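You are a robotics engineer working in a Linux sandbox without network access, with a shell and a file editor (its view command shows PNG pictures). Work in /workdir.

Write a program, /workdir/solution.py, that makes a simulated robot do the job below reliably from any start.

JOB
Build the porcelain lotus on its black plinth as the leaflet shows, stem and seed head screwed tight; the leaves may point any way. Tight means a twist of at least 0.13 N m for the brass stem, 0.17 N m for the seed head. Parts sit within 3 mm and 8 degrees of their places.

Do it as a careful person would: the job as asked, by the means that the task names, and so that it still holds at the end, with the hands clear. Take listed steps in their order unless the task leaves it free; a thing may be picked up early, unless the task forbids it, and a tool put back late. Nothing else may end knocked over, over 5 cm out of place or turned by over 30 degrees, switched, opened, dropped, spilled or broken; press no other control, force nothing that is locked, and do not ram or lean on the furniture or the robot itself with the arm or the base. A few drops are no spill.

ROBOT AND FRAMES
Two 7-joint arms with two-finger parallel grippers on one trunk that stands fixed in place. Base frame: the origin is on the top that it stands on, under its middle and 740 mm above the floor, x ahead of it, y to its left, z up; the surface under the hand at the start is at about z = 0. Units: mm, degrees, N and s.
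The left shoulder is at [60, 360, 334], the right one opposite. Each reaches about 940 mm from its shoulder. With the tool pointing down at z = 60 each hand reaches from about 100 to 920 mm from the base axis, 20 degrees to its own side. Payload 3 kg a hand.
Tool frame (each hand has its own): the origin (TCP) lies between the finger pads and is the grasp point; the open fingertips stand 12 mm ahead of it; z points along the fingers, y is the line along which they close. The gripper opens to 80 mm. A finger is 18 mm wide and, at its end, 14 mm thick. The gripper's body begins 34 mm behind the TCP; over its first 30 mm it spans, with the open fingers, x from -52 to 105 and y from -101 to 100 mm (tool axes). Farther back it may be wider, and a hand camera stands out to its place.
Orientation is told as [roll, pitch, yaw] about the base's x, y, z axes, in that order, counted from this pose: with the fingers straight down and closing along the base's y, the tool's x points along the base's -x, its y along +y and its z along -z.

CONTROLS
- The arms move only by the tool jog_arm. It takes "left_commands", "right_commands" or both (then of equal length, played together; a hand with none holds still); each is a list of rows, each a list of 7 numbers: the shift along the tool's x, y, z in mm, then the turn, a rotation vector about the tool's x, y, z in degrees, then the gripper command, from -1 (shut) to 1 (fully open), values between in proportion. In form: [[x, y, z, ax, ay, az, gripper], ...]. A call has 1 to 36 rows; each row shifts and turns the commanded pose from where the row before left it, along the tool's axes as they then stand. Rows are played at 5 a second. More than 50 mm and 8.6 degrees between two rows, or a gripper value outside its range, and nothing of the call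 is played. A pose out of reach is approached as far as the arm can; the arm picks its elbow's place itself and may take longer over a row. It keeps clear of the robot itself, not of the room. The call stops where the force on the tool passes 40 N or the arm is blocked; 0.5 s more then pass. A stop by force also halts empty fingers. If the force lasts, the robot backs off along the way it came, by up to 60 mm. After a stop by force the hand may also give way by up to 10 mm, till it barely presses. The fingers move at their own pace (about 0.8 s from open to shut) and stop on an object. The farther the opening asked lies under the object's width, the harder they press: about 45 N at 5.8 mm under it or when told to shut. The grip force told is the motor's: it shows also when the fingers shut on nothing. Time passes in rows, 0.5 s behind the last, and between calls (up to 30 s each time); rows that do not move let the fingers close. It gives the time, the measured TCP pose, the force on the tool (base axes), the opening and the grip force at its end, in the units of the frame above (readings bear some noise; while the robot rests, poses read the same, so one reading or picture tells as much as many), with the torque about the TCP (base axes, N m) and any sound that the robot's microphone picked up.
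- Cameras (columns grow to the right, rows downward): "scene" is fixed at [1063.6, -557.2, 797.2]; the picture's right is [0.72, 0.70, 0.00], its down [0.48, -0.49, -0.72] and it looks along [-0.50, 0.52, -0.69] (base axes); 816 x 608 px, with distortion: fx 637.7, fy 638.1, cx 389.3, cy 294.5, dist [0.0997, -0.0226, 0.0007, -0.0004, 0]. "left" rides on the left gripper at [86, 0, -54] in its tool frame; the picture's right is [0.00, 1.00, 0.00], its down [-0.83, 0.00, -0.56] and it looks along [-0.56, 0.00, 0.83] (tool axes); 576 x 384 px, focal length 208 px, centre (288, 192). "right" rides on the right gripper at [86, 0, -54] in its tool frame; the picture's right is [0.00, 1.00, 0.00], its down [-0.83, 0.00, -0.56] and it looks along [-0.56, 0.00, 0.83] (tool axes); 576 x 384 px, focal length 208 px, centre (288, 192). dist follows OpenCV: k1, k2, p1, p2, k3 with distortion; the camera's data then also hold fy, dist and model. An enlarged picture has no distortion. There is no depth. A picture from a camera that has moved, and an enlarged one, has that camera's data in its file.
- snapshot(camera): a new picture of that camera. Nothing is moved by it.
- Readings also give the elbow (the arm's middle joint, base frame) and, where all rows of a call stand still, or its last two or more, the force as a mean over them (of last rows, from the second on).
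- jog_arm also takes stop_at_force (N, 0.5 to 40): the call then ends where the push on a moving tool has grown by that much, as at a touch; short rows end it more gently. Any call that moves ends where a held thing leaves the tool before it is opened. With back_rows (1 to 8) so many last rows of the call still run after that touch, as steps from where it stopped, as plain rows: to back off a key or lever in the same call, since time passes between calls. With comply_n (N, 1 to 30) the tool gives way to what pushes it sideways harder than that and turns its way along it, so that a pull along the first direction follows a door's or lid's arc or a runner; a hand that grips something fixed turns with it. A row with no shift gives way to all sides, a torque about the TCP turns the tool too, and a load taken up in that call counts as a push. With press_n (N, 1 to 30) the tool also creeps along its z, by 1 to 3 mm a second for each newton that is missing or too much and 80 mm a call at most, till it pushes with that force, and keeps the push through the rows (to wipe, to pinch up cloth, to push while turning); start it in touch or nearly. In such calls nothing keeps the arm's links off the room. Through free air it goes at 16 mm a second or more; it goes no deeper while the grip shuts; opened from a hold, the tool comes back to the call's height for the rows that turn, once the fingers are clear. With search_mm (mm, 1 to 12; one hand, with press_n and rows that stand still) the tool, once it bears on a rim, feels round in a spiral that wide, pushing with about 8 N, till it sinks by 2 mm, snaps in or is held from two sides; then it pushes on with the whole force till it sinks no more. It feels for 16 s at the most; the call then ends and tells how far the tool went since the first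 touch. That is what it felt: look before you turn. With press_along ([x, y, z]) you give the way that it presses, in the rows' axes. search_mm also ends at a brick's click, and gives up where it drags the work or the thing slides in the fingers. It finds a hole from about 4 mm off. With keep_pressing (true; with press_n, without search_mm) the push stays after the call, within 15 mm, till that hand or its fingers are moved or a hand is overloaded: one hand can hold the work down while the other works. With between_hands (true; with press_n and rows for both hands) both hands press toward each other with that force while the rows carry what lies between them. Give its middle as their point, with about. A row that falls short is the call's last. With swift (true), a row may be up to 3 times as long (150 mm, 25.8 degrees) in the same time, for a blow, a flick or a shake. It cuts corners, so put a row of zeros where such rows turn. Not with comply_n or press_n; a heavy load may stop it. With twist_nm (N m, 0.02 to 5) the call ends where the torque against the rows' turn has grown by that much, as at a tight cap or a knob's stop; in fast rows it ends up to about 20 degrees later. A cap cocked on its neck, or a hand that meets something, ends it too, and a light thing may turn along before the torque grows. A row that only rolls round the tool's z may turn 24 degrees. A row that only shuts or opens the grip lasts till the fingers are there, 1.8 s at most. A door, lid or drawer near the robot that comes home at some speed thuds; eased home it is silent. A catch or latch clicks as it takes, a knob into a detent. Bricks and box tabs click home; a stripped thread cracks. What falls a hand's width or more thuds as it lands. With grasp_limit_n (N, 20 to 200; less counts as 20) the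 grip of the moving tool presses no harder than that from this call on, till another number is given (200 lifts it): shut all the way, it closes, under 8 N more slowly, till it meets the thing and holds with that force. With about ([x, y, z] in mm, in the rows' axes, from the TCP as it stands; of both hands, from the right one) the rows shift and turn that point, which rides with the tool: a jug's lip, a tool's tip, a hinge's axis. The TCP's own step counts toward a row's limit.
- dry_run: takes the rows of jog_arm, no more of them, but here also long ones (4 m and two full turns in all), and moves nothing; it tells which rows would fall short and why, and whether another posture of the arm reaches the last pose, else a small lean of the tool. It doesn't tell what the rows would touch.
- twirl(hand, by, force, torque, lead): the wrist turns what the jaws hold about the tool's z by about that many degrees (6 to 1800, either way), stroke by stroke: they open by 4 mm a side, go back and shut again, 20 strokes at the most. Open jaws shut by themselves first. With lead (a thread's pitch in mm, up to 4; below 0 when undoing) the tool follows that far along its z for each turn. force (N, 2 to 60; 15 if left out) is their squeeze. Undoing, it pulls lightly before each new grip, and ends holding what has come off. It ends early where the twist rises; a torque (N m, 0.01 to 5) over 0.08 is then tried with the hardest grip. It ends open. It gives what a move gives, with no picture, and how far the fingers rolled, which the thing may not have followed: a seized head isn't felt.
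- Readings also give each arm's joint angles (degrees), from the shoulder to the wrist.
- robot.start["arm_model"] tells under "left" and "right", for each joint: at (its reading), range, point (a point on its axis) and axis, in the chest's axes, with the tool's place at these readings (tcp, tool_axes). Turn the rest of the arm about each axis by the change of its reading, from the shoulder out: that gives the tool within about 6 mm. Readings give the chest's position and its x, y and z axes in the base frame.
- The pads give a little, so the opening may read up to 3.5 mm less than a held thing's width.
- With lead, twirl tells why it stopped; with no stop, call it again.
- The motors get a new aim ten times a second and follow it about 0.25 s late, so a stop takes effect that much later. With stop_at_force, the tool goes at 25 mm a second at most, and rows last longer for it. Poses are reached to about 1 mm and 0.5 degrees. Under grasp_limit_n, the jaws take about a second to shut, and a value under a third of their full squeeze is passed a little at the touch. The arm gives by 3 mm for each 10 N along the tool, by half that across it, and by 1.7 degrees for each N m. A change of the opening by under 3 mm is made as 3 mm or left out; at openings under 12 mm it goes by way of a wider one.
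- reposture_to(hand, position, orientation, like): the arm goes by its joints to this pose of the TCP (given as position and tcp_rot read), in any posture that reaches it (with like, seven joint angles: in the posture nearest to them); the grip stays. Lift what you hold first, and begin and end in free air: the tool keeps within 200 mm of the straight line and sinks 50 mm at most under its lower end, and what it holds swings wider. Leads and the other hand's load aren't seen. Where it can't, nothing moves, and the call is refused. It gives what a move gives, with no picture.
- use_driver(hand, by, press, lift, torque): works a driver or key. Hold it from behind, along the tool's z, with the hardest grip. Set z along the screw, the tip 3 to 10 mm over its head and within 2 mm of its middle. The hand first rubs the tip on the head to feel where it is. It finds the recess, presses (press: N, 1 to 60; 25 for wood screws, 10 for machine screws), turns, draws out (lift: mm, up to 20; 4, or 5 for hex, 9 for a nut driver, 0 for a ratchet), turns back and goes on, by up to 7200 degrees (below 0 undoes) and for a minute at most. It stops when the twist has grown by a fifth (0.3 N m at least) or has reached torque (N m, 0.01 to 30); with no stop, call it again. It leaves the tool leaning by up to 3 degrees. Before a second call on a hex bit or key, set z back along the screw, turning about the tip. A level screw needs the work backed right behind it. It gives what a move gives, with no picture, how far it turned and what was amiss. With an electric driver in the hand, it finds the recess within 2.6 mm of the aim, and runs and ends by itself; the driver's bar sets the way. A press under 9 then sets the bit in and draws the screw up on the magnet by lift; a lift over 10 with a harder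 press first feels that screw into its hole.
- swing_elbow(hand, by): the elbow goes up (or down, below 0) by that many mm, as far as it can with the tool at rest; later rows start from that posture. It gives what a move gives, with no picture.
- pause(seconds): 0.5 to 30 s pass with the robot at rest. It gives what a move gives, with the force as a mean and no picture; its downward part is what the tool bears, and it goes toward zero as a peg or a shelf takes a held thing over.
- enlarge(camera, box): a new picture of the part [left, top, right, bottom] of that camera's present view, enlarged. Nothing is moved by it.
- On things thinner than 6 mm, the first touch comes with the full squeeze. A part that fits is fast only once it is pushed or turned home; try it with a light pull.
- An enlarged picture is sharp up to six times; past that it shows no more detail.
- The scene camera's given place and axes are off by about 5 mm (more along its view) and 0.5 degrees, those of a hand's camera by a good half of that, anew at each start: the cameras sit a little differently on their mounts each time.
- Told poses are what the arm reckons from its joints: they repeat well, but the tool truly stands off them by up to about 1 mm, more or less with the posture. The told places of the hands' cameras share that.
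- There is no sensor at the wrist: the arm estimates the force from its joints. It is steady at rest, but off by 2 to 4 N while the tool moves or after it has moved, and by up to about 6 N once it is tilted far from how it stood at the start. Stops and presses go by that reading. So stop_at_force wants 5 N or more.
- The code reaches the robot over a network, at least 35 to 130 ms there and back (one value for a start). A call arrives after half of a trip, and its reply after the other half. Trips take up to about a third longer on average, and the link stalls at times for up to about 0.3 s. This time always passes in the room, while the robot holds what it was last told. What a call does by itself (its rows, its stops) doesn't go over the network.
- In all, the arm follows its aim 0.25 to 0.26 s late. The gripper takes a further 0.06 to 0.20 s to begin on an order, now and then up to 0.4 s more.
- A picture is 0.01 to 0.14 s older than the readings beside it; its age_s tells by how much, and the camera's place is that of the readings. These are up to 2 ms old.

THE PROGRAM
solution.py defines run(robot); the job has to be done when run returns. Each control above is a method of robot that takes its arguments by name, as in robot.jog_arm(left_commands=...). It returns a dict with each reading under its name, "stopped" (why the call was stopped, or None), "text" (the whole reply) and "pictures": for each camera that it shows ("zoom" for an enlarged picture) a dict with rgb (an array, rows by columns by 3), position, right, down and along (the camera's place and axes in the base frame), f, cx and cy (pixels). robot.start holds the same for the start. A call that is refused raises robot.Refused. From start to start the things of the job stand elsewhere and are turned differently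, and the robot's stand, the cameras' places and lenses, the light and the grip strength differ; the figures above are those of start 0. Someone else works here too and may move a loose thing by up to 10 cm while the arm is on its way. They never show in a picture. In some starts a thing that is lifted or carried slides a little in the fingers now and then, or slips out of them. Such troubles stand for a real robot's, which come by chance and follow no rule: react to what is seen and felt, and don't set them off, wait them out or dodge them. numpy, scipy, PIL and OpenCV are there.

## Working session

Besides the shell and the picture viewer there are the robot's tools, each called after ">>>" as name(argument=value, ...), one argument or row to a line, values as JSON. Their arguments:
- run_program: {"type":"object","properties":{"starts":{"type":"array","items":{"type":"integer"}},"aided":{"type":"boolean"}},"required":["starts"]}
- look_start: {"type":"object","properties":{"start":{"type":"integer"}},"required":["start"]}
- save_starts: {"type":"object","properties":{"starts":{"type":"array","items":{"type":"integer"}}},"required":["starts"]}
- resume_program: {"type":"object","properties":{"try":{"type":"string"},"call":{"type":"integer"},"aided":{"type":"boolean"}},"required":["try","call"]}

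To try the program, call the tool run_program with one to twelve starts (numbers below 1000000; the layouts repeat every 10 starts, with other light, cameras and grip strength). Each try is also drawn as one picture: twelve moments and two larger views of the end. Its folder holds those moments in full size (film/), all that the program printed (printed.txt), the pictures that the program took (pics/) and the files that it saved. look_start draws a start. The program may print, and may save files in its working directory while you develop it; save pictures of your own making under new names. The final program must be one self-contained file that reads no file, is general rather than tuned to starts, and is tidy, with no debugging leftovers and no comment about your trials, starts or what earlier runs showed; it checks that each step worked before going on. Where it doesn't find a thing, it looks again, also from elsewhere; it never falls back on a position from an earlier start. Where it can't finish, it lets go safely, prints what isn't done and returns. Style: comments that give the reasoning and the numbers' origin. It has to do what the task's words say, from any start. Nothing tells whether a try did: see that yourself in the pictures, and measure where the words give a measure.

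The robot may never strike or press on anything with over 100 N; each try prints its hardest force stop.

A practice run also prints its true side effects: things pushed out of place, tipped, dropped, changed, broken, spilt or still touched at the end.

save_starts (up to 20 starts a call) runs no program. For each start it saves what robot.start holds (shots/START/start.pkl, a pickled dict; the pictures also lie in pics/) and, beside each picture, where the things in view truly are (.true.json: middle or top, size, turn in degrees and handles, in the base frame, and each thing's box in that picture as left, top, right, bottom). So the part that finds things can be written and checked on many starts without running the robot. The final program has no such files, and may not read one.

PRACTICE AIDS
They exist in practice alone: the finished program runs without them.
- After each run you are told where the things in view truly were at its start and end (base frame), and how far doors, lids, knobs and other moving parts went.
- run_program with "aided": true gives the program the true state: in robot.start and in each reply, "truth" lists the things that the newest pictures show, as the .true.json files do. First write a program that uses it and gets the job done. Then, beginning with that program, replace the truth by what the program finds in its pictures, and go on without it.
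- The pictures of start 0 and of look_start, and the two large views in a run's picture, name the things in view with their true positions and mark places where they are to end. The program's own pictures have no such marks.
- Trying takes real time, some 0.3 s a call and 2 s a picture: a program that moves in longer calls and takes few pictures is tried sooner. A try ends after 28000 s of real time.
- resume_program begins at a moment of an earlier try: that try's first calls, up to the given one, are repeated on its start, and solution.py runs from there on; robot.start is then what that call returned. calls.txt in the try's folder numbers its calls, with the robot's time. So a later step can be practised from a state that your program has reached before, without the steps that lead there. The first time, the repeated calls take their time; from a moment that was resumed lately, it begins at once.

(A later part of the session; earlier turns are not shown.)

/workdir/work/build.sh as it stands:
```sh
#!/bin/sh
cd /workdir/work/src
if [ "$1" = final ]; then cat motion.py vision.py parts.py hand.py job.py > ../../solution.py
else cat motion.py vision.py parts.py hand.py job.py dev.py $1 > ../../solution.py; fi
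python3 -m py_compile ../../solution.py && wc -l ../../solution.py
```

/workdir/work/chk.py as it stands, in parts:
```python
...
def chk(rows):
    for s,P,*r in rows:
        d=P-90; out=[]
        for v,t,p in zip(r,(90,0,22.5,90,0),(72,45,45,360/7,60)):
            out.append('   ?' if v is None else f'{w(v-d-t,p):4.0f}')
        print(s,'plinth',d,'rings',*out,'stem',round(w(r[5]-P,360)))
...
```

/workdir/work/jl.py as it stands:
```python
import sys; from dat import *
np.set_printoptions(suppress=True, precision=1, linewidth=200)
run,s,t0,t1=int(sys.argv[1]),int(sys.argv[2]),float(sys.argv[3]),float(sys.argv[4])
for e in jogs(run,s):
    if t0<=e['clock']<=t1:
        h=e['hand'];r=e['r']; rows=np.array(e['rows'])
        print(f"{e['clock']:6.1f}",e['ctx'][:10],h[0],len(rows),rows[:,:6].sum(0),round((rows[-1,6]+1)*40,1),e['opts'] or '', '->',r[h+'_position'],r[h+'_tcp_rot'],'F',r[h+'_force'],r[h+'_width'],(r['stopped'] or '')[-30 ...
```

>>> run_program(
  starts=[140,141,142,143,144,145,146,147,148,149,4026,4027],
  aided=true,
)

```text
start 140: the program ran to its end; ended at 875 s after 647 calls; force stops 0; side effects: none; picture: runs/033_start140/film.png
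truly, at the start (base frame, mm): lotus plinth middle [470.0, -10.0, 21.0], turned 90.0 degrees; stem bead middle [699.0, -288.0, 9.0], turned -77.0 degrees; large lotus leaf middle [611.0, -337.0, 17.0], turned -93.0 degrees; stem bead middle [488.0, -414.0, 19.0], turned -119.0 degrees; small lotus leaf middle [516.0, -329.0, 17.0], turned -87.0 degrees; stem bead middle [495.0, -228.0, 19.0], turned 89.0 degrees; sepal ring middle [395.0, -415.0, 16.0], turned -170.0 degrees; widest petal ring middle [371.0, 353.0, 32.0], turned -42.0 degrees; wide petal ring middle [620.0, 231.0, 30.0], turned 99.0 degrees; narrow petal ring middle [590.0, 387.0, 26.0], turned 85.0 degrees; smallest petal ring middle [500.0, 213.0, 22.0], turned 89.0 degrees; brass stem middle [400.0, -236.0, 101.0], turned 179.0 degrees; seed head middle [405.0, 214.0, 23.0], turned 179.0 degrees; stem board middle [498.0, -308.0, 10.0], turned 89.0 degrees; petal board middle [521.0, 288.0, 5.0], turned 89.0 degrees; lotus leaflet middle [179.0, 12.0, 133.0], turned 88.0 degrees
truly, at the end (base frame, mm): lotus plinth middle [470.0, -10.0, 21.0], turned 90.0 degrees; large lotus leaf middle [517.0, -14.0, 71.0], turned -5.0 degrees; stem bead middle [470.0, -10.0, 55.0], turned -89.0 degrees; small lotus leaf middle [505.0, -13.0, 103.0], turned -6.0 degrees; stem bead middle [470.0, -10.0, 87.0], turned 87.0 degrees; sepal ring middle [466.0, -9.0, 134.0], turned 158.0 degrees; widest petal ring middle [470.0, -10.0, 162.0], turned -47.0 degrees; wide petal ring middle [470.0, -10.0, 175.0], turned 110.0 degrees; narrow petal ring middle [470.0, -8.0, 186.0], turned 87.0 degrees; smallest petal ring middle [470.0, -9.0, 197.0], turned 59.0 degrees; brass stem middle [470.0, -10.0, 121.0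], turned -158.0 degrees; seed head middle [470.0, -10.0, 213.0], turned -158.0 degrees; petal board middle [521.0, 288.0, 5.0], turned 89.0 degrees; stem board middle [498.0, -308.0, 10.0], turned 89.0 degrees
the wide ring is no longer where it was

start 141: the program ran to its end; ended at 841 s after 639 calls; force stops 0; side effects: none; picture: runs/033_start141/film.png
truly, at the start (base frame, mm): lotus plinth middle [470.0, -10.0, 21.0], turned 90.0 degrees; stem bead middle [620.0, -220.0, 19.0], turned 90.0 degrees; large lotus leaf middle [609.0, -326.0, 17.0], turned -92.0 degrees; stem bead middle [432.0, -355.0, 19.0], turned 125.0 degrees; small lotus leaf middle [513.0, -320.0, 17.0], turned -86.0 degrees; stem bead middle [490.0, -220.0, 19.0], turned 90.0 degrees; sepal ring middle [382.0, -416.0, 16.0], turned 93.0 degrees; widest petal ring middle [397.0, 389.0, 32.0], turned 162.0 degrees; wide petal ring middle [611.0, 232.0, 30.0], turned 96.0 degrees; narrow petal ring middle [593.0, 393.0, 26.0], turned -163.0 degrees; smallest petal ring middle [490.0, 220.0, 22.0], turned 86.0 degrees; brass stem middle [395.0, -230.0, 101.0], turned 180.0 degrees; seed head middle [395.0, 226.0, 23.0], turned 176.0 degrees; stem board middle [495.0, -300.0, 10.0], turned 90.0 degrees; petal board middle [515.0, 293.0, 5.0], turned 86.0 degrees
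truly, at the end (base frame, mm): lotus plinth middle [470.0, -10.0, 21.0], turned 90.0 degrees; stem bead middle [471.0, -11.0, 55.0], turned 116.0 degrees; large lotus leaf middle [517.0, -13.0, 71.0], turned -4.0 degrees; stem bead middle [469.0, -10.0, 119.0], turned 123.0 degrees; small lotus leaf middle [506.0, -12.0, 103.0], turned -3.0 degrees; stem bead middle [470.0, -10.0, 87.0], turned 83.0 degrees; sepal ring middle [469.0, -7.0, 134.0], turned 87.0 degrees; widest petal ring middle [470.0, -10.0, 162.0], turned 179.0 degrees; wide petal ring middle [470.0, -10.0, 175.0], turned 112.0 degrees; narrow petal ring middle [468.0, -10.0, 186.0], turned -168.0 degrees; smallest petal ring middle [470.0, -10.0, 197.0], turned 60.0 degrees; brass stem middle [470.0, -10.0, 121.0], turned -158.0 degrees; seed head middle [470.0, -10.0, 213.0], turned -161.0 degrees; petal board middle [515.0, 293.0, 5.0], turned 86.0 degrees; stem board middle [495.0, -300.0, 10.0], turned 90.0 degrees
the wide ring is no longer where it was

start 142: the program ran to its end; ended at 846 s after 651 calls; force stops 0; side effects: none; picture: runs/033_start142/film.png
truly, at the start (base frame, mm): lotus plinth middle [470.0, 40.0, 21.0], turned 90.0 degrees; stem bead middle [620.0, -170.0, 19.0], turned 90.0 degrees; large lotus leaf middle [608.0, -277.0, 17.0], turned -92.0 degrees; stem bead middle [555.0, -170.0, 19.0], turned 90.0 degrees; small lotus leaf middle [512.0, -271.0, 17.0], turned -86.0 degrees; stem bead middle [490.0, -170.0, 19.0], turned 90.0 degrees; sepal ring middle [412.0, -348.0, 16.0], turned -122.0 degrees; widest petal ring middle [400.0, 386.0, 32.0], turned 79.0 degrees; wide petal ring middle [601.0, 289.0, 30.0], turned 99.0 degrees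; narrow petal ring middle [631.0, 412.0, 26.0], turned -168.0 degrees; smallest petal ring middle [481.0, 271.0, 22.0], turned 89.0 degrees; brass stem middle [395.0, -180.0, 101.0], turned 180.0 degrees; seed head middle [386.0, 273.0, 23.0], turned 179.0 degrees; stem board middle [495.0, -250.0, 10.0], turned 90.0 degrees; petal board middle [502.0, 346.0, 5.0], turned 89.0 degrees; lotus leaflet middle [190.0, 40.0, 133.0], turned 90.0 degrees
truly, at the end (base frame, mm): lotus plinth middle [469.0, 39.0, 21.0], turned 88.0 degrees; stem bead middle [469.0, 38.0, 87.0], turned 86.0 degrees; large lotus leaf middle [516.0, 35.0, 71.0], turned -5.0 degrees; stem bead middle [468.0, 39.0, 119.0], turned 87.0 degrees; small lotus leaf middle [504.0, 37.0, 103.0], turned -5.0 degrees; stem bead middle [470.0, 39.0, 55.0], turned 91.0 degrees; sepal ring middle [466.0, 36.0, 134.0], turned -127.0 degrees; widest petal ring middle [468.0, 39.0, 162.0], turned 88.0 degrees; wide petal ring middle [468.0, 39.0, 175.0], turned 111.0 degrees; narrow petal ring middle [466.0, 39.0, 186.0], turned -169.0 degrees; smallest petal ring middle [468.0, 39.0, 197.0], turned 58.0 degrees; brass stem middle [469.0, 39.0, 121.0], turned -159.0 degrees; seed head middle [469.0, 39.0, 213.0], turned -159.0 degrees; petal board middle [502.0, 346.0, 5.0], turned 89.0 degrees; stem board middle [495.0, -250.0, 10.0], turned 90.0 degrees
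the wide ring slipped out

start 143: the program ran to its end; ended at 822 s after 633 calls; force stops 0; side effects: none; picture: runs/033_start143/film.png
truly, at the start (base frame, mm): lotus plinth middle [470.0, -10.0, 21.0], turned 90.0 degrees; stem bead middle [620.0, -220.0, 19.0], turned 90.0 degrees; large lotus leaf middle [609.0, -326.0, 17.0], turned -92.0 degrees; stem bead middle [587.0, -439.0, 9.0], turned 1.0 degrees; small lotus leaf middle [513.0, -320.0, 17.0], turned -86.0 degrees; stem bead middle [490.0, -220.0, 19.0], turned 90.0 degrees; sepal ring middle [408.0, -397.0, 16.0], turned -92.0 degrees; widest petal ring middle [380.0, 388.0, 32.0], turned -177.0 degrees; wide petal ring middle [595.0, 225.0, 30.0], turned 100.0 degrees; narrow petal ring middle [568.0, 432.0, 17.0], turned 72.0 degrees; smallest petal ring middle [475.0, 205.0, 22.0], turned 90.0 degrees; brass stem middle [395.0, -230.0, 101.0], turned 180.0 degrees; seed head middle [544.0, 342.0, 23.0], turned 116.0 degrees; stem board middle [495.0, -300.0, 10.0], turned 90.0 degrees; petal board middle [495.0, 280.0, 5.0], turned 90.0 degrees
truly, at the end (base frame, mm): lotus plinth middle [470.0, -10.0, 21.0], turned 90.0 degrees; stem bead middle [470.0, -10.0, 87.0], turned 86.0 degrees; large lotus leaf middle [517.0, -13.0, 71.0], turned -4.0 degrees; stem bead middle [469.0, -10.0, 119.0], turned 92.0 degrees; small lotus leaf middle [505.0, -11.0, 103.0], turned -2.0 degrees; stem bead middle [470.0, -10.0, 55.0], turned 96.0 degrees; sepal ring middle [467.0, -12.0, 134.0], turned -125.0 degrees; widest petal ring middle [469.0, -10.0, 162.0], turned 179.0 degrees; wide petal ring middle [469.0, -10.0, 175.0], turned 111.0 degrees; narrow petal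 ring middle [469.0, -8.0, 186.0], turned 88.0 degrees; smallest petal ring middle [469.0, -9.0, 197.0], turned 59.0 degrees; brass stem middle [470.0, -10.0, 121.0], turned -157.0 degrees; seed head middle [470.0, -10.0, 213.0], turned 139.0 degrees; stem board middle [495.0, -300.0, 10.0], turned 90.0 degrees; petal board middle [495.0, 280.0, 5.0], turned 90.0 degrees

start 144: the program ran to its end; ended at 774 s after 620 calls; force stops 0; side effects: none; picture: runs/033_start144/film.png
truly, at the start (base frame, mm): lotus plinth middle [470.0, -10.0, 21.0], turned 90.0 degrees; stem bead middle [620.0, -220.0, 19.0], turned 90.0 degrees; large lotus leaf middle [609.0, -326.0, 17.0], turned -92.0 degrees; stem bead middle [555.0, -220.0, 19.0], turned 90.0 degrees; small lotus leaf middle [513.0, -320.0, 17.0], turned -86.0 degrees; stem bead middle [490.0, -220.0, 19.0], turned 90.0 degrees; sepal ring middle [425.0, -383.0, 16.0], turned -69.0 degrees; widest petal ring middle [400.0, 373.0, 32.0], turned -63.0 degrees; wide petal ring middle [615.0, 249.0, 30.0], turned 103.0 degrees; narrow petal ring middle [544.0, 456.0, 16.0], turned 98.0 degrees; smallest petal ring middle [496.0, 223.0, 22.0], turned 93.0 degrees; brass stem middle [395.0, -230.0, 101.0], turned 180.0 degrees; seed head middle [402.0, 219.0, 23.0], turned -177.0 degrees; stem board middle [495.0, -300.0, 10.0], turned 90.0 degrees; petal board middle [513.0, 299.0, 5.0], turned 93.0 degrees; lotus leaflet middle [174.0, 17.0, 133.0], turned 90.0 degrees
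truly, at the end (base frame, mm): lotus plinth middle [469.0, -10.0, 21.0], turned 89.0 degrees; stem bead middle [468.0, -10.0, 119.0], turned 87.0 degrees; large lotus leaf middle [517.0, -13.0, 71.0], turned -3.0 degrees; stem bead middle [470.0, -9.0, 55.0], turned 90.0 degrees; small lotus leaf middle [505.0, -12.0, 103.0], turned -4.0 degrees; stem bead middle [470.0, -10.0, 87.0], turned 91.0 degrees; sepal ring middle [470.0, -12.0, 134.0], turned -55.0 degrees; widest petal ring middle [469.0, -10.0, 162.0], turned -46.0 degrees; wide petal ring middle [469.0, -10.0, 175.0], turned 111.0 degrees; narrow petal ring middle [469.0, -8.0, 186.0], turned 87.0 degrees; smallest petal ring middle [469.0, -9.0, 197.0], turned 59.0 degrees; brass stem middle [469.0, -10.0, 121.0], turned -158.0 degrees; seed head middle [469.0, -10.0, 213.0], turned -154.0 degrees; petal board middle [513.0, 299.0, 5.0], turned 93.0 degrees; stem board middle [495.0, -300.0, 10.0], turned 90.0 degrees

start 145: the program ran to its end; ended at 768 s after 622 calls; force stops 0; side effects: none; picture: runs/033_start145/film.png
truly, at the start (base frame, mm): lotus plinth middle [470.0, -10.0, 21.0], turned 90.0 degrees; stem bead middle [620.0, -411.0, 19.0], turned -144.0 degrees; large lotus leaf middle [609.0, -326.0, 17.0], turned -92.0 degrees; stem bead middle [555.0, -220.0, 19.0], turned 90.0 degrees; small lotus leaf middle [513.0, -320.0, 17.0], turned -86.0 degrees; stem bead middle [490.0, -220.0, 19.0], turned 90.0 degrees; sepal ring middle [423.0, -416.0, 16.0], turned -57.0 degrees; widest petal ring middle [392.0, 345.0, 32.0], turned -157.0 degrees; wide petal ring middle [615.0, 238.0, 30.0], turned 101.0 degrees; narrow petal ring middle [598.0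, 389.0, 26.0], turned 158.0 degrees; smallest petal ring middle [495.0, 217.0, 22.0], turned 91.0 degrees; brass stem middle [395.0, -230.0, 101.0], turned 180.0 degrees; seed head middle [400.0, 215.0, 23.0], turned -179.0 degrees; stem board middle [495.0, -300.0, 10.0], turned 90.0 degrees; petal board middle [514.0, 292.0, 5.0], turned 91.0 degrees; lotus leaflet middle [190.0, -10.0, 133.0], turned 90.0 degrees
truly, at the end (base frame, mm): lotus plinth middle [468.0, -18.0, 21.0], turned 86.0 degrees; stem bead middle [467.0, -17.0, 119.0], turned -147.0 degrees; large lotus leaf middle [515.0, -20.0, 71.0], turned -3.0 degrees; stem bead middle [468.0, -18.0, 87.0], turned 87.0 degrees; small lotus leaf middle [503.0, -19.0, 103.0], turned -3.0 degrees; stem bead middle [468.0, -18.0, 55.0], turned 95.0 degrees; sepal ring middle [468.0, -20.0, 134.0], turned -56.0 degrees; widest petal ring middle [467.0, -17.0, 162.0], turned -140.0 degrees; wide petal ring middle [467.0, -17.0, 175.0], turned 107.0 degrees; narrow petal ring middle [466.0, -16.0, 186.0], turned 136.0 degrees; smallest petal ring middle [467.0, -17.0, 197.0], turned 55.0 degrees; brass stem middle [468.0, -18.0, 121.0], turned -161.0 degrees; seed head middle [468.0, -18.0, 213.0], turned -157.0 degrees; petal board middle [514.0, 292.0, 5.0], turned 91.0 degrees; stem board middle [495.0, -300.0, 10.0], turned 90.0 degrees

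start 146: the program ran to its end; ended at 877 s after 648 calls; force stops 0; side effects: none; picture: runs/033_start146/film.png
truly, at the start (base frame, mm): lotus plinth middle [470.0, 40.0, 21.0], turned 90.0 degrees; stem bead middle [620.0, -170.0, 19.0], turned 90.0 degrees; large lotus leaf middle [609.0, -276.0, 17.0], turned -92.0 degrees; stem bead middle [555.0, -170.0, 19.0], turned 90.0 degrees; small lotus leaf middle [513.0, -270.0, 17.0], turned -86.0 degrees; stem bead middle [490.0, -170.0, 19.0], turned 90.0 degrees; sepal ring middle [401.0, -350.0, 16.0], turned -57.0 degrees; widest petal ring middle [351.0, 420.0, 29.0], turned -151.0 degrees; wide petal ring middle [624.0, 299.0, 30.0], turned 101.0 degrees; narrow petal ring middle [617.0, 430.0, 26.0], turned 79.0 degrees; smallest petal ring middle [504.0, 277.0, 22.0], turned 91.0 degrees; brass stem middle [395.0, -180.0, 101.0], turned 180.0 degrees; seed head middle [409.0, 276.0, 23.0], turned -179.0 degrees; stem board middle [495.0, -250.0, 10.0], turned 90.0 degrees; petal board middle [523.0, 353.0, 5.0], turned 91.0 degrees
truly, at the end (base frame, mm): lotus plinth middle [470.0, 41.0, 21.0], turned 88.0 degrees; stem bead middle [469.0, 42.0, 119.0], turned 86.0 degrees; large lotus leaf middle [517.0, 38.0, 71.0], turned -5.0 degrees; stem bead middle [471.0, 41.0, 55.0], turned 89.0 degrees; small lotus leaf middle [505.0, 40.0, 103.0], turned -4.0 degrees; stem bead middle [470.0, 41.0, 87.0], turned 84.0 degrees; sepal ring middle [470.0, 39.0, 134.0], turned -58.0 degrees; widest petal ring middle [469.0, 42.0, 162.0], turned -137.0 degrees; wide petal ring middle [470.0, 41.0, 175.0], turned 110.0 degrees; narrow petal ring middle [470.0, 43.0, 186.0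], turned 84.0 degrees; smallest petal ring middle [469.0, 42.0, 197.0], turned 57.0 degrees; brass stem middle [470.0, 41.0, 121.0], turned -158.0 degrees; seed head middle [470.0, 41.0, 213.0], turned -156.0 degrees; petal board middle [523.0, 353.0, 5.0], turned 91.0 degrees; stem board middle [495.0, -250.0, 10.0], turned 90.0 degrees
the wide ring slipped out

start 147: the program ran to its end; ended at 930 s after 763 calls; force stops 1, the hardest at 40 N; side effects: none; picture: runs/033_start147/film.png
truly, at the start (base frame, mm): lotus plinth middle [470.0, -10.0, 21.0], turned 90.0 degrees; stem bead middle [403.0, -445.0, 9.0], turned -5.0 degrees; large lotus leaf middle [608.0, -327.0, 17.0], turned -92.0 degrees; stem bead middle [471.0, -406.0, 19.0], turned -91.0 degrees; small lotus leaf middle [512.0, -321.0, 17.0], turned -86.0 degrees; stem bead middle [490.0, -220.0, 19.0], turned 90.0 degrees; sepal ring middle [405.0, -342.0, 16.0], turned 90.0 degrees; widest petal ring middle [417.0, 433.0, 24.0], turned 164.0 degrees; wide petal ring middle [595.0, 225.0, 30.0], turned 100.0 degrees; narrow petal ring middle [595.0, 366.0, 26.0], turned -59.0 degrees; smallest petal ring middle [419.0, 299.0, 22.0], turned 99.0 degrees; brass stem middle [395.0, -230.0, 101.0], turned 180.0 degrees; seed head middle [346.0, 299.0, 23.0], turned 57.0 degrees; petal board middle [495.0, 280.0, 5.0], turned 90.0 degrees; stem board middle [495.0, -300.0, 10.0], turned 90.0 degrees; lotus leaflet middle [190.0, -10.0, 133.0], turned 90.0 degrees
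truly, at the end (base frame, mm): lotus plinth middle [466.0, -19.0, 21.0], turned 87.0 degrees; stem bead middle [465.0, -19.0, 119.0], turned -179.0 degrees; large lotus leaf middle [513.0, -25.0, 71.0], turned -7.0 degrees; stem bead middle [466.0, -20.0, 55.0], turned -75.0 degrees; small lotus leaf middle [501.0, -23.0, 103.0], turned -5.0 degrees; stem bead middle [466.0, -19.0, 87.0], turned 91.0 degrees; sepal ring middle [465.0, -17.0, 134.0], turned 86.0 degrees; widest petal ring middle [465.0, -19.0, 162.0], turned 178.0 degrees; wide petal ring middle [465.0, -19.0, 175.0], turned 111.0 degrees; narrow petal ring middle [466.0, -21.0, 186.0], turned -67.0 degrees; smallest petal ring middle [465.0, -19.0, 197.0], turned 117.0 degrees; brass stem middle [466.0, -19.0, 121.0], turned -160.0 degrees; seed head middle [466.0, -19.0, 213.0], turned 67.0 degrees; stem board middle [495.0, -300.0, 10.0], turned 90.0 degrees; petal board middle [495.0, 280.0, 5.0], turned 90.0 degrees

start 148: the program ran to its end; ended at 881 s after 673 calls; force stops 0; side effects: none; picture: runs/033_start148/film.png
truly, at the start (base frame, mm): lotus plinth middle [470.0, -10.0, 21.0], turned 90.0 degrees; stem bead middle [672.0, -370.0, 9.0], turned -10.0 degrees; large lotus leaf middle [608.0, -327.0, 17.0], turned -92.0 degrees; stem bead middle [555.0, -220.0, 19.0], turned 90.0 degrees; small lotus leaf middle [512.0, -321.0, 17.0], turned -86.0 degrees; stem bead middle [423.0, -434.0, 9.0], turned 176.0 degrees; sepal ring middle [405.0, -342.0, 16.0], turned 90.0 degrees; widest petal ring middle [424.0, 381.0, 32.0], turned 98.0 degrees; wide petal ring middle [610.0, 236.0, 30.0], turned 102.0 degrees; narrow petal ring middle [659.0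, 382.0, 26.0], turned -119.0 degrees; smallest petal ring middle [560.0, 367.0, 22.0], turned -171.0 degrees; brass stem middle [395.0, -230.0, 101.0], turned 180.0 degrees; seed head middle [215.0, 303.0, 13.0], turned -70.0 degrees; petal board middle [509.0, 288.0, 5.0], turned 92.0 degrees; stem board middle [495.0, -300.0, 10.0], turned 90.0 degrees; lotus leaflet middle [190.0, -10.0, 133.0], turned 90.0 degrees
truly, at the end (base frame, mm): lotus plinth middle [470.0, -10.0, 21.0], turned 89.0 degrees; stem bead middle [470.0, -10.0, 119.0], turned 136.0 degrees; large lotus leaf middle [517.0, -14.0, 71.0], turned -6.0 degrees; stem bead middle [471.0, -10.0, 87.0], turned 90.0 degrees; small lotus leaf middle [506.0, -12.0, 103.0], turned -4.0 degrees; stem bead middle [471.0, -10.0, 55.0], turned 96.0 degrees; sepal ring middle [469.0, -7.0, 134.0], turned 89.0 degrees; widest petal ring middle [470.0, -9.0, 162.0], turned 89.0 degrees; wide petal ring middle [470.0, -9.0, 175.0], turned 111.0 degrees; narrow petal ring middle [469.0, -11.0, 186.0], turned -116.0 degrees; smallest petal ring middle [470.0, -9.0, 197.0], turned 178.0 degrees; brass stem middle [470.0, -10.0, 121.0], turned -157.0 degrees; seed head middle [470.0, -10.0, 213.0], turned -38.0 degrees; stem board middle [495.0, -300.0, 10.0], turned 90.0 degrees; petal board middle [509.0, 288.0, 5.0], turned 92.0 degrees
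the bead is no longer where it was

start 149: the program ran to its end; ended at 776 s after 607 calls; force stops 0; side effects: none; picture: runs/033_start149/film.png
truly, at the start (base frame, mm): lotus plinth middle [470.0, -10.0, 21.0], turned 90.0 degrees; stem bead middle [699.0, -323.0, 9.0], turned -72.0 degrees; large lotus leaf middle [609.0, -326.0, 17.0], turned -92.0 degrees; stem bead middle [555.0, -220.0, 19.0], turned 90.0 degrees; small lotus leaf middle [513.0, -320.0, 17.0], turned -86.0 degrees; stem bead middle [521.0, -402.0, 19.0], turned -126.0 degrees; sepal ring middle [410.0, -404.0, 16.0], turned -56.0 degrees; widest petal ring middle [374.0, 336.0, 32.0], turned -167.0 degrees; wide petal ring middle [595.0, 225.0, 30.0], turned 100.0 degrees; narrow petal ring middle [607.0, 361.0, 26.0], turned 111.0 degrees; smallest petal ring middle [475.0, 205.0, 22.0], turned 90.0 degrees; brass stem middle [395.0, -230.0, 101.0], turned 180.0 degrees; seed head middle [380.0, 205.0, 23.0], turned -180.0 degrees; petal board middle [495.0, 280.0, 5.0], turned 90.0 degrees; stem board middle [495.0, -300.0, 10.0], turned 90.0 degrees
truly, at the end (base frame, mm): lotus plinth middle [470.0, -10.0, 21.0], turned 90.0 degrees; large lotus leaf middle [517.0, -13.0, 71.0], turned -4.0 degrees; stem bead middle [470.0, -10.0, 87.0], turned 83.0 degrees; small lotus leaf middle [505.0, -12.0, 103.0], turned -3.0 degrees; stem bead middle [471.0, -10.0, 55.0], turned -89.0 degrees; sepal ring middle [471.0, -12.0, 134.0], turned -55.0 degrees; widest petal ring middle [469.0, -10.0, 162.0], turned -179.0 degrees; wide petal ring middle [470.0, -10.0, 175.0], turned 113.0 degrees; narrow petal ring middle [469.0, -8.0, 186.0], turned 91.0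 degrees; smallest petal ring middle [469.0, -9.0, 197.0], turned 61.0 degrees; brass stem middle [470.0, -10.0, 121.0], turned -158.0 degrees; seed head middle [470.0, -10.0, 213.0], turned -158.0 degrees; stem board middle [495.0, -300.0, 10.0], turned 90.0 degrees; petal board middle [495.0, 280.0, 5.0], turned 90.0 degrees

start 4026: the program ran to its end; ended at 888 s after 694 calls; force stops 0; side effects: none; picture: runs/033_start4026/film.png
truly, at the start (base frame, mm): lotus plinth middle [470.0, 40.0, 21.0], turned 90.0 degrees; stem bead middle [620.0, -170.0, 19.0], turned 90.0 degrees; large lotus leaf middle [609.0, -276.0, 17.0], turned -92.0 degrees; stem bead middle [555.0, -170.0, 19.0], turned 90.0 degrees; small lotus leaf middle [513.0, -270.0, 17.0], turned -86.0 degrees; stem bead middle [490.0, -170.0, 19.0], turned 90.0 degrees; sepal ring middle [401.0, -350.0, 16.0], turned -57.0 degrees; widest petal ring middle [351.0, 420.0, 29.0], turned -151.0 degrees; wide petal ring middle [624.0, 299.0, 30.0], turned 101.0 degrees; narrow petal ring middle [617.0, 430.0, 26.0], turned 79.0 degrees; smallest petal ring middle [504.0, 277.0, 22.0], turned 91.0 degrees; brass stem middle [395.0, -180.0, 101.0], turned 180.0 degrees; seed head middle [409.0, 276.0, 23.0], turned -179.0 degrees; stem board middle [495.0, -250.0, 10.0], turned 90.0 degrees; petal board middle [523.0, 353.0, 5.0], turned 91.0 degrees; lotus leaflet middle [172.0, 56.0, 133.0], turned 89.0 degrees
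truly, at the end (base frame, mm): lotus plinth middle [466.0, 29.0, 21.0], turned 89.0 degrees; stem bead middle [466.0, 30.0, 119.0], turned 94.0 degrees; large lotus leaf middle [513.0, 25.0, 71.0], turned -5.0 degrees; stem bead middle [467.0, 29.0, 87.0], turned 87.0 degrees; small lotus leaf middle [502.0, 32.0, 103.0], turned 4.0 degrees; stem bead middle [467.0, 29.0, 55.0], turned 90.0 degrees; sepal ring middle [467.0, 27.0, 134.0], turned -51.0 degrees; widest petal ring middle [466.0, 29.0, 162.0], turned -127.0 degrees; wide petal ring middle [466.0, 29.0, 175.0], turned 115.0 degrees; narrow petal ring middle [466.0, 31.0, 186.0], turned 93.0 degrees; smallest petal ring middle [466.0, 30.0, 197.0], turned 61.0 degrees; brass stem middle [466.0, 29.0, 121.0], turned -157.0 degrees; seed head middle [466.0, 29.0, 213.0], turned 58.0 degrees; petal board middle [523.0, 353.0, 5.0], turned 91.0 degrees; stem board middle [495.0, -250.0, 10.0], turned 90.0 degrees

start 4027: the program ran to its end; ended at 1024 s after 787 calls; force stops 0; side effects: none; picture: runs/033_start4027/film.png
truly, at the start (base frame, mm): lotus plinth middle [470.0, -10.0, 21.0], turned 90.0 degrees; stem bead middle [403.0, -445.0, 9.0], turned -5.0 degrees; large lotus leaf middle [609.0, -326.0, 17.0], turned -92.0 degrees; stem bead middle [471.0, -406.0, 19.0], turned -91.0 degrees; small lotus leaf middle [513.0, -320.0, 17.0], turned -86.0 degrees; stem bead middle [490.0, -220.0, 19.0], turned 90.0 degrees; sepal ring middle [405.0, -342.0, 16.0], turned 90.0 degrees; widest petal ring middle [417.0, 433.0, 24.0], turned 164.0 degrees; wide petal ring middle [595.0, 225.0, 30.0], turned 100.0 degrees; narrow petal ring middle [595.0, 366.0, 26.0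], turned -59.0 degrees; smallest petal ring middle [419.0, 299.0, 22.0], turned 99.0 degrees; brass stem middle [395.0, -230.0, 101.0], turned 180.0 degrees; seed head middle [346.0, 299.0, 23.0], turned 57.0 degrees; petal board middle [495.0, 280.0, 5.0], turned 90.0 degrees; stem board middle [495.0, -300.0, 10.0], turned 90.0 degrees
truly, at the end (base frame, mm): lotus plinth middle [470.0, -10.0, 21.0], turned 90.0 degrees; stem bead middle [470.0, -10.0, 55.0], turned -174.0 degrees; large lotus leaf middle [517.0, -12.0, 71.0], turned -3.0 degrees; stem bead middle [470.0, -10.0, 87.0], turned -86.0 degrees; small lotus leaf middle [505.0, -11.0, 103.0], turned -1.0 degrees; stem bead middle [469.0, -10.0, 119.0], turned 89.0 degrees; sepal ring middle [469.0, -7.0, 134.0], turned 87.0 degrees; widest petal ring middle [470.0, -10.0, 162.0], turned 179.0 degrees; wide petal ring middle [470.0, -10.0, 175.0], turned 113.0 degrees; narrow petal ring middle [470.0, -11.0, 186.0], turned -64.0 degrees; smallest petal ring middle [470.0, -9.0, 197.0], turned 59.0 degrees; brass stem middle [470.0, -10.0, 121.0], turned -155.0 degrees; seed head middle [470.0, -10.0, 213.0], turned 27.0 degrees; stem board middle [495.0, -300.0, 10.0], turned 90.0 degrees; petal board middle [495.0, 280.0, 5.0], turned 90.0 degrees
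the stem slipped out
the bead lay awkwardly
the seed head is no longer where it was
something is in the way to the seed head
the seed head lay awkwardly
```

```bash
cd /workdir/work; cat chk.py | head -30; grep -n "passed\|SETBACK\|TURN_RING\|UNWIND" ../runs/033_start*/log.txt | cut -c8-190
```

```text
# start, plinth yaw, sepal, widest, wide, narrow, smallest, stem
import sys
def w(a,p): return (a+p/2)%p-p/2
def chk(rows):
    for s,P,*r in rows:
        d=P-90; out=[]
        for v,t,p in zip(r,(90,0,22.5,90,0),(72,45,45,360/7,60)):
            out.append('   ?' if v is None else f'{w(v-d-t,p):4.0f}')
        print(s,'plinth',d,'rings',*out,'stem',round(w(r[5]-P,360)))
if __name__=='__main__':
    chk([(110,75,143,-61,97,75,44,-174),(111,89,None,179,112,-168,60,-158),(112,87,-131,88,109,-170,56,-161),(113,90,-126,179,112,91,58,-158),
    (114,85,-60,-51,107,84,54,-162),(115,89,-56,-138,110,139,59,-159),(116,90,-59,-138,110,86,58,-157),(117,89,88,179,112,-115,59,-158),(118,90,88,90,113,-114,121,-157),(119,88,-56,179,112,90,59,-159)])
/033_start140/log.txt:190:[ 521.6] SETBACK in line_up the wide ring is no longer where it was
/033_start141/log.txt:190:[ 502.0] SETBACK in line_up the wide ring is no longer where it was
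/033_start142/log.txt:162:[ 430.0]   UNWIND right [ 560.4 -329.3  387.9] [ -4.   4.   7. 102.   1.  95.   3.] None
/033_start142/log.txt:193:[ 510.1] SETBACK in pick_up the wide ring slipped out
/033_start146/log.txt:183:[ 500.2]   UNWIND left [559.5 330.7 386.1] [  2.   4.   1. 103.   1.  95.   3.] None
/033_start146/log.txt:192:[ 526.3] SETBACK in pick_up the wide ring slipped out
/033_start147/log.txt:300:[ 783.7]    jog hold_plinth right stopped in row 4 (right hand): the force on the tool passed  [] [] [466.4, -75.0, 42.8] [2.8, -4.6, 1.7] 68.0
/033_start147/log.txt:347:[ 929.8]   UNWIND left [559.7 329.8 387.1] [ -0.   4.   4. 103.   1.  95.   3.] None
/033_start148/log.txt:58:[ 208.3] SETBACK in line_up the bead is no longer where it was
/033_start4026/log.txt:161:[ 426.5]   UNWIND right [ 560.2 -329.7  387.4] [ -1.   4.   4. 102.   1.  95.   3.] None
/033_start4026/log.txt:186:[ 489.5]   UNWIND left [558.8 330.  386.3] [ -0.   4.   3. 103.   1.  95.   3.] None
/033_start4026/log.txt:287:[ 744.1]   TURN_RING smallest ring 5.6
/033_start4027/log.txt:10:[  25.0] SETBACK in pick_up the stem slipped out
/033_start4027/log.txt:71:[ 252.3] SETBACK in pick_up the bead lay awkwardly
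/033_start4027/log.txt:103:[ 317.3]   UNWIND right [ 559.8 -329.5  386.7] [  6.   4.  -3. 102.   1.  96.   3.] None
/033_start4027/log.txt:294:[ 739.7]   UNWIND left [558.7 329.5 386.7] [ -1.   4.   4. 103.   1.  95.   3.] None
/033_start4027/log.txt:301:[ 753.4] SETBACK in line_up the seed head is no longer where it was
/033_start4027/log.txt:319:[ 787.0] SETBACK in pick_up something is in the way to the seed head
/033_start4027/log.txt:337:[ 830.4] SETBACK in pick_up the seed head lay awkwardly
```

```bash
cd /workdir/work && for s in 145 147 4026; do echo == $s; grep -o "^\[ *[0-9.]*\].*\(fit_plinth\|post\).*TRUE \[[^]]*\] yaw [0-9.-]*" ../runs/033_start$s/log.txt | sed 's/\(^\[ *[0-9.]*\]\).*TRUE/\1/' | awk '{k=$(NF-4) $(NF-3) $NF; if (k!=p) print; p=k}'; done; sed -n '/== 0 stem/,/== 1/p' ../runs/033_start147/log.txt | cut -c1-170 | grep -v "fit_plinth" | head -50
```

```text
== 145
[   3.4] [470.0, -10.0, 21.0] yaw 90.0
[ 169.6] [468.0, -18.0, 21.0] yaw 86.0
[ 629.6] [467.0, -18.0, 21.0] yaw 86.0
[ 765.9] [468.0, -18.0, 21.0] yaw 86.0
== 147
[   3.4] [470.0, -10.0, 21.0] yaw 90.0
[ 173.3] [467.0, -22.0, 21.0] yaw 89.0
[ 777.7] [466.0, -19.0, 21.0] yaw 87.0
== 4026
[   3.6] [470.0, 40.0, 21.0] yaw 90.0
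[  43.5] [470.0, 42.0, 21.0] yaw 88.0
[ 169.8] [470.0, 41.0, 21.0] yaw 88.0
[ 483.4] [469.0, 41.0, 21.0] yaw 88.0
[ 595.1] [470.0, 41.0, 21.0] yaw 88.0
[ 674.1] [467.0, 29.0, 21.0] yaw 89.0
[ 749.6] [466.0, 29.0, 21.0] yaw 89.0
[   3.4] == 0 stem elbows [[164.2, -355.1, 644.2], [164.0, 356.9, 644.0]]
[  12.1]   #6 recognise stem at [ 400.   -233.55   90.  ] 0.61 stem [ 395.95 -229.95   10.  ] ax [-0.  -0.  57.3] yaw 0.0 TRUE [395.0, -230.0, 101.0] yaw 180.0 tilt 0
[  12.1]   grasp right [ 395.95 -229.95  165.  ] 0 [ 0. -0.  0.] out [0. 0. 0.]
[  17.0]   #7 line_up 0.65 stem [ 396.36 -230.19   10.  ] ax [-0.  -0.  57.3] yaw 0.0 TRUE [395.0, -230.0, 101.0] yaw 180.0 tilt 0
[  24.3]     picked stem [  0.51  -0.27 155.1 ] ax [ -0.1   0.1 -57.3] yaw -90.0 w 8.0 37.5
[  26.7]   #8 post [470.67 -10.17   0.  ] plinth [471.75  -8.65   0.  ]
[  26.7]   #9 stem_in_hand 0.58 stem [525.92  14.12  65.57] ax [ 0.39  0.32 57.29] yaw 22.8 TRUE [525.0, 14.0, 156.0] yaw -157.0 tilt 0
[  26.7]     held stem [  0.98   0.14 155.05] ax [ -0.36  -0.05 -57.29] yaw 16.5 w 8.0
[  30.9]    jog feel_foot right stopped in row 1 (right hand): the force on the tool changed [] [] [469.4, -3.5, 196.1] [1.0, -1.1, 0.6] 8.0
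[  31.8]     felt stem [  0.98   0.14 155.1 ] ax [ -0.36  -0.05 -57.29] yaw 16.5
[  31.8]   #10 stem_in_hand 0.57 stem [469.52 -10.72  49.31] ax [ 0.28  0.05 57.28] yaw 22.7 TRUE [469.0, -11.0, 140.0] yaw -157.0 tilt 0
[  31.8]     held stem [  1.46   0.13 154.97] ax [ -0.54  -0.05 -57.27] yaw -11.6 w 8.0
[  36.1]    jog thread right stopped in row 1 (right hand): the force on the tool changed [] [] [471.7, -9.7, 190.2] [1.4, -2.7, 0.6] 8.0
[  36.1]   threaded base [471.91  -9.77  35.23] lowest 35.0 tcp [471.7  -9.7 190.2] 23 [-0.1 -0.6 -0. ] [1.4, -2.7, 0.6]
[  38.0]     turn right 45 T [0.26, 0.2, -0.07] F [2.1, -4.5, 1.4] 36.8 8.0 [471.5 -10.7 189.9]
[  49.8]    jog hold_plinth left stopped in row 10 (left hand): the force on the tool changed [] [] [472.2, 18.3, 41.5] [-1.4, 1.5, -0.3] 68.0
[  51.5]   hold left [474.6  16.7  41.2] [-2.3, 1.0, 21.4]
[  61.8]   #12 look_at 0.66 stem [469.76 -10.36  34.84] ax [ 0.   0.  57.3] yaw 0.0 TRUE [470.0, -10.0, 126.0] yaw 157.0 tilt 0
[  69.1]     turn right 237 T [0.31, 0.35, 0.0] F [1.4, -8.0, -0.2] 29.6 7.9 [470.2 -11.8 188.7]
[  73.7]   #13 look_at 0.67 stem [469.34 -12.78  34.04] ax [ 0.   0.  57.3] yaw 0.0 TRUE [469.0, -13.0, 125.0] yaw -81.0 tilt 0
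[  79.1]     turn right 237 T [0.13, 0.14, -0.07] F [-0.4, -2.6, 0.9] 29.7 8.0 [469.3 -13.7 188.1]
[  82.8]   #14 look_at 0.66 stem [468.49 -14.04  33.23] ax [ 0.   0.  57.3] yaw 0.0 TRUE [469.0, -14.0, 124.0] yaw 43.0 tilt 0
[  89.0]     turn right 237 T [0.13, 0.07, -0.03] F [1.9, -4.9, -1.8] 29.2 8.0 [468.7 -15.2 187.9]
[  92.9]   #15 look_at 0.66 stem [467.9  -15.14  32.42] ax [ 0.   0.  57.3] yaw 0.0 TRUE [468.0, -15.0, 123.0] yaw 166.0 tilt 0
[  99.8]     turn right 237 T [0.0, 0.06, -0.01] F [1.3, -5.3, -0.1] 29.8 8.0 [467.8 -15.7 186.5]
[ 103.7]   #16 look_at 0.68 stem [467.44 -16.45  31.61] ax [ 0.   0.  57.3] yaw 0.0 TRUE [468.0, -16.0, 122.0] yaw -70.0 tilt 0
[ 110.6]     turn right 237 T [0.11, 0.04, -0.1] F [0.6, -4.9, -0.2] 29.5 8.0 [467.4 -18.  185.6]
[ 114.4]   #17 look_at 0.68 stem [466.73 -18.16  30.81] ax [ 0.   0.  57.3] yaw 0.0 TRUE [467.0, -18.0, 121.0] yaw 53.0 tilt 0
[ 120.7]     turn right 237 T [-0.01, 0.35, -0.11] F [-1.6, -3.0, -0.8] 29.8 8.0 [466.9 -19.  184.9]
[ 124.5]   #18 look_at 0.68 stem [466.55 -19.32  30.  ] ax [ 0.   0.  57.3] yaw 0.0 TRUE [467.0, -19.0, 121.0] yaw -148.0 tilt 0
[ 143.8]     turn right 24 T [0.16, 0.31, 0.07] F [5.4, -2.0, 0.0] 29.7 23.3 [465.1 -26.2  45.7]
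[ 150.4]     turn right 24 T [0.11, 0.41, 0.3] F [5.6, -4.8, 0.1] 29.4 23.2 [465.6 -24.5  45.3]
[ 157.2]     turn right 24 T [-0.06, 0.08, 0.47] F [5.8, -3.8, 0.5] 28.7 23.2 [467.  -24.3  45.9]
[ 173.3] ALL inspect lotus_plin:21/89/0 brass_stem:121/-159/0
[ 173.3]   #19 inspect 0.70 stem [468.24 -21.16  30.81] ax [ 0.   0.  57.3] yaw 0.0 TRUE [467.0, -22.0, 121.0] yaw -159.0 tilt 0
[ 173.3] == 1 bead elbows [[144.0, -348.8, 650.1], [164.1, 357.1, 644.0]]
```

```bash
cd /workdir/work && python jl.py 33 147 775 800 | sed 's/{.press_n.*}/PRESS/' | cut -c1-200; sed -n '300,347p' ../runs/033_start147/log.txt | grep -v "ALL" | cut -c1-150
```

```text
 777.7 hold_plint r 13 [-12.4  51.6 234.9 -62.4  46.6  61.2] 68.0  -> [468.3, -169.8, 210.6] [0.2, 68.9, -89.6] F [3.3, -4.1, -0.3] 68.0 
 780.1 hold_plint r 6 [-117.1   -7.6  146.4   -2.8    0.     1.1] 68.0  -> [465.1, -74.3, 48.9] [0.0, 69.3, -92.7] F [2.4, -4.7, 0.3] 68.0 
 782.4 hold_plint r 11 [-13.1   0.    4.9  -0.   -0.   -0. ] 68.0 {'stop_at_force': 8} -> [464.9, -75.6, 42.9] [0.0, 69.2, -92.7] F [3.4, -4.1, 0.2] 68.0 , as far along as the tool got
 783.7 hold_plint r 6 [0. 0. 0. 0. 0. 0.] 68.0 PRESS -> [466.4, -75.0, 42.8] [0.1, 70.0, -92.6] F [2.8, -4.6, 1.7] 68.0 d pose is now the measured one
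 785.5 hold_plint r 6 [0. 0. 0. 0. 0. 0.] 68.0 PRESS -> [467.4, -73.5, 42.6] [0.1, 70.5, -92.4] F [2.2, -4.4, 21.9] 68.0 
 787.8 screw l 8 [ 26.4  14.8  31.8  14.5 -34.  -47.2] 56.0  -> [468.4, -20.3, 265.6] [-0.3, 0.1, 50.0] F [-0.1, -0.4, -0.8] 56.0 
 789.7 screw l 1 [ 0.3  0.7 34.3 -0.3 -0.1  0. ] 56.0 {'stop_at_force': 10} -> [467.3, -19.5, 230.2] [0.3, 0.0, 49.9] F [0.4, -0.3, 0.9] 56.0 
 791.1 stroke l 1 [ 2.4  0.7 -3.2  0.2  0.  -0.1] 56.0  -> [465.0, -21.2, 233.4] [0.3, 0.0, 49.8] F [1.2, 0.6, 1.0] 56.0 
 791.8 stroke l 1 [-0.7  0.2 -0.4  0.3  0.  -0.2] 56.0  -> [465.6, -20.7, 233.9] [-0.3, 0.1, 50.4] F [0.6, 0.4, 0.3] 56.0 
 793.6 stroke l 1 [0. 0. 0. 0. 0. 0.] 0.0 {'grasp_limit_n': 32} -> [465.4, -20.7, 234.2] [-0.3, 0.1, 50.3] F [0.9, 0.3, 0.2] 26.0 
 796.6 roll l 12 [  0.    0.    0.9   0.    0.  267.5] 0.0  -> [465.9, -20.7, 233.4] [-0.2, 0.5, 142.6] F [1.0, 0.0, 2.8] 26.0 
 797.7 stroke l 1 [0. 0. 0. 0. 0. 0.] 40.0  -> [465.7, -20.7, 232.6] [-0.2, 0.5, 142.6] F [0.2, -0.8, 0.3] 40.0 
[ 783.7]    jog hold_plinth right stopped in row 4 (right hand): the force on the tool passed  [] [] [466.4, -75.0, 42.8] [2.8, -4.6, 1.7] 68.0
[ 785.5]   hold right [467.4 -73.5  42.6] [2.2, -4.4, 21.9]
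[ 789.7]   #139 look_at 0.68 seed head [465.32 -20.59 209.8 ] ax [ 0.   0.  57.3] yaw 20.3 TRUE [466.0, -19.0, 220.0] yaw 21.0 tilt 0
[ 796.6]     turn left 268 T [0.04, -0.05, 0.04] F [1.0, 0.0, 2.8] 28.7 26.0 [465.9 -20.7 233.4]
[ 800.8]   #140 look_at 0.64 seed head [465.23 -21.36 209.17] ax [ 0.   0.  57.3] yaw 9.7 TRUE [466.0, -19.0, 219.0] yaw 113.0 tilt 0
[ 808.0]     turn left 268 T [-0.06, -0.15, 0.14] F [4.6, -1.1, -0.7] 28.8 25.9 [466.5 -21.1 232.8]
[ 812.0]   #141 look_at 0.66 seed head [465.34 -20.91 207.85] ax [ 0.   0.  57.3] yaw -0.9 TRUE [466.0, -19.0, 218.0] yaw -155.0 tilt 0
[ 817.7]     turn left 268 T [0.09, -0.15, 0.18] F [-0.1, 0.2, 0.8] 29.0 25.9 [466.  -20.6 230.8]
[ 821.8]   #142 look_at 0.67 seed head [465.19 -21.01 206.83] ax [ 0.   0.  57.3] yaw 40.2 TRUE [466.0, -19.0, 217.0] yaw -63.0 tilt 0
[ 828.8]     turn left 268 T [0.25, -0.42, 0.0] F [0.6, 0.1, 1.6] 29.0 25.7 [466.2 -20.5 229.9]
[ 832.9]   #143 look_at 0.67 seed head [465.38 -20.72 205.87] ax [ 0.   0.  57.3] yaw 30.1 TRUE [466.0, -19.0, 216.0] yaw 30.0 tilt 0
[ 839.4]     turn left 268 T [0.03, -0.28, 0.03] F [5.2, -0.3, -0.5] 28.6 25.5 [465.8 -20.7 229.2]
[ 843.7]   #144 look_at 0.71 seed head [465.27 -20.79 205.07] ax [ 0.   0.  57.3] yaw 20.7 TRUE [466.0, -19.0, 216.0] yaw 124.0 tilt 0
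[ 851.0]     turn left 268 T [0.15, -0.07, 0.08] F [0.4, 0.2, 2.7] 28.7 25.5 [465.8 -20.8 228.8]
[ 854.9]   #145 look_at 0.69 seed head [465.41 -20.96 203.99] ax [ 0.   0.  57.3] yaw 10.8 TRUE [466.0, -19.0, 215.0] yaw -143.0 tilt 0
[ 861.5]     turn left 268 T [0.03, -0.12, 0.5] F [2.9, 3.1, 0.1] 28.9 25.6 [466.  -21.2 227.4]
[ 865.5]   #146 look_at 0.68 seed head [465.35 -20.84 203.06] ax [ 0.   0.  57.3] yaw 7.2 TRUE [466.0, -19.0, 214.0] yaw -44.0 tilt 0
[ 872.7]     turn left 268 T [0.05, -0.29, 0.23] F [0.9, 0.5, -0.1] 27.8 25.6 [465.2 -20.1 225.5]
[ 876.7]   #147 look_at 0.67 seed head [465.3  -20.78 202.64] ax [ 0.   0.  57.3] yaw 34.3 TRUE [466.0, -19.0, 213.0] yaw -171.0 tilt 0
[ 881.7]     turn left 40 T [0.12, -0.16, 0.32] F [2.3, 1.4, 1.2] 29.5 25.5 [465.7 -20.9 227.4]
[ 884.1]   #148 look_at 0.71 seed head [465.45 -20.68 202.53] ax [ 0.   0.  57.3] yaw 46.5 TRUE [466.0, -19.0, 213.0] yaw 150.0 tilt 0
[ 889.5]     turn left 40 T [-0.17, -0.22, 0.34] F [-0.9, 0.6, -0.4] 29.0 25.5 [465.3 -20.7 226.7]
[ 891.6]   #149 look_at 0.72 seed head [465.47 -20.61 202.44] ax [ 0.   0.  57.3] yaw 12.5 TRUE [466.0, -19.0, 213.0] yaw 116.0 tilt 0
[ 896.8]     turn left 40 T [0.21, -0.06, 0.28] F [1.2, -1.3, -0.2] 27.4 25.6 [465.8 -20.6 225.9]
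[ 898.8]   #150 look_at 0.65 seed head [465.55 -20.65 202.3 ] ax [ 0.   0.  57.3] yaw 36.5 TRUE [466.0, -19.0, 213.0] yaw 88.0 tilt 0
[ 903.0]     turn left 40 T [-0.06, -0.09, 0.39] F [0.5, 0.4, -0.1] 30.3 26.0 [465.1 -20.6 226.2]
[ 905.0]   #151 look_at 0.71 seed head [465.52 -20.93 202.21] ax [ 0.   0.  57.3] yaw 14.8 TRUE [466.0, -19.0, 213.0] yaw 67.0 tilt 0
[ 910.2]     turn left 40 T [0.05, -0.32, 0.47] F [0.6, -0.7, 0.2] 31.2 26.0 [465.1 -20.8 226.6]
[ 912.1]   #152 look_at 0.70 seed head [465.45 -20.81 202.22] ax [ 0.   0.  57.3] yaw 14.8 TRUE [466.0, -19.0, 213.0] yaw 67.0 tilt 0
[ 924.9]   #153 fit_plinth 0.70 plinth [466.52 -21.39   0.  ] ax [ 0.   0.  57.3] yaw 87.1 TRUE [466.0, -19.0, 21.0] yaw 87.0 tilt 0
[ 924.9]   #153 fit_plinth 0.70 plinth [466.52 -21.4    0.  ] ax [ 0.   0.  57.3] yaw 87.1 TRUE [466.0, -19.0, 21.0] yaw 87.0 tilt 0
[ 924.9]   #153 fit_plinth 0.70 plinth [466.52 -21.39   0.  ] ax [ 0.   0.  57.3] yaw 87.1 TRUE [466.0, -19.0, 21.0] yaw 87.0 tilt 0
[ 924.9]   #153 inspect 0.72 seed head [465.92 -21.39 200.16] ax [ 0.   0.  57.3] yaw 14.9 TRUE [466.0, -19.0, 213.0] yaw 67.0 tilt 0
[ 929.8]   UNWIND left [559.7 329.8 387.1] [ -0.   4.   4. 103.   1.  95.   3.] None
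```

```bash
cd /workdir/work && python - <<'E'
from chk import chk
chk([(140,90,158,-47,110,87,59,-158),(141,90,87,179,112,-168,60,-158),(142,88,-127,88,111,-169,58,-159),(143,90,-125,179,111,88,59,-157),(144,89,-55,-46,111,87,59,-158),(145,86,-56,-140,107,136,55,-161),(146,88,-58,-137,110,84,57,-158),(147,87,86,178,111,-67,117,-160),(148,89,89,89,111,-116,178,-157),(149,90,-55,-179,113,91,61,-158),(4026,89,-51,-127,115,93,61,-157),(4027,90,87,179,113,-64,59,-155)])
E
./build.sh final; awk 'length>122 {print FILENAME": "FNR": "length}' ../solution.py; python -m pyflakes ../solution.py 2>&1 | head; grep -n "truth\|open(\|note(" ../solution.py; rm -rf src_v12; cp -r src src_v12; cp ../solution.py final_v12.py
```

```text
140 plinth 0 rings   -4   -2   -2   -3   -1 stem 112
141 plinth 0 rings   -3   -1   -0   -1    0 stem 112
142 plinth -2 rings    1    0    0    0    0 stem 113
143 plinth 0 rings    1   -1   -2   -2   -1 stem 113
144 plinth -1 rings    0    0   -0   -2    0 stem 113
145 plinth -4 rings    2   -1   -2   -1   -1 stem 113
146 plinth -2 rings   -2    0   -0   -4   -1 stem 114
147 plinth -3 rings   -1    1    2    0    0 stem 113
148 plinth -1 rings    0    0   -0    1   -1 stem 114
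149 plinth 0 rings   -1    1    0    1    1 stem 112
4026 plinth -1 rings    4    9    4    4    2 stem 114
4027 plinth 0 rings   -3   -1    0    0   -1 stem 115
1536 ../../solution.py
python3.13: No module named pyflakes
```

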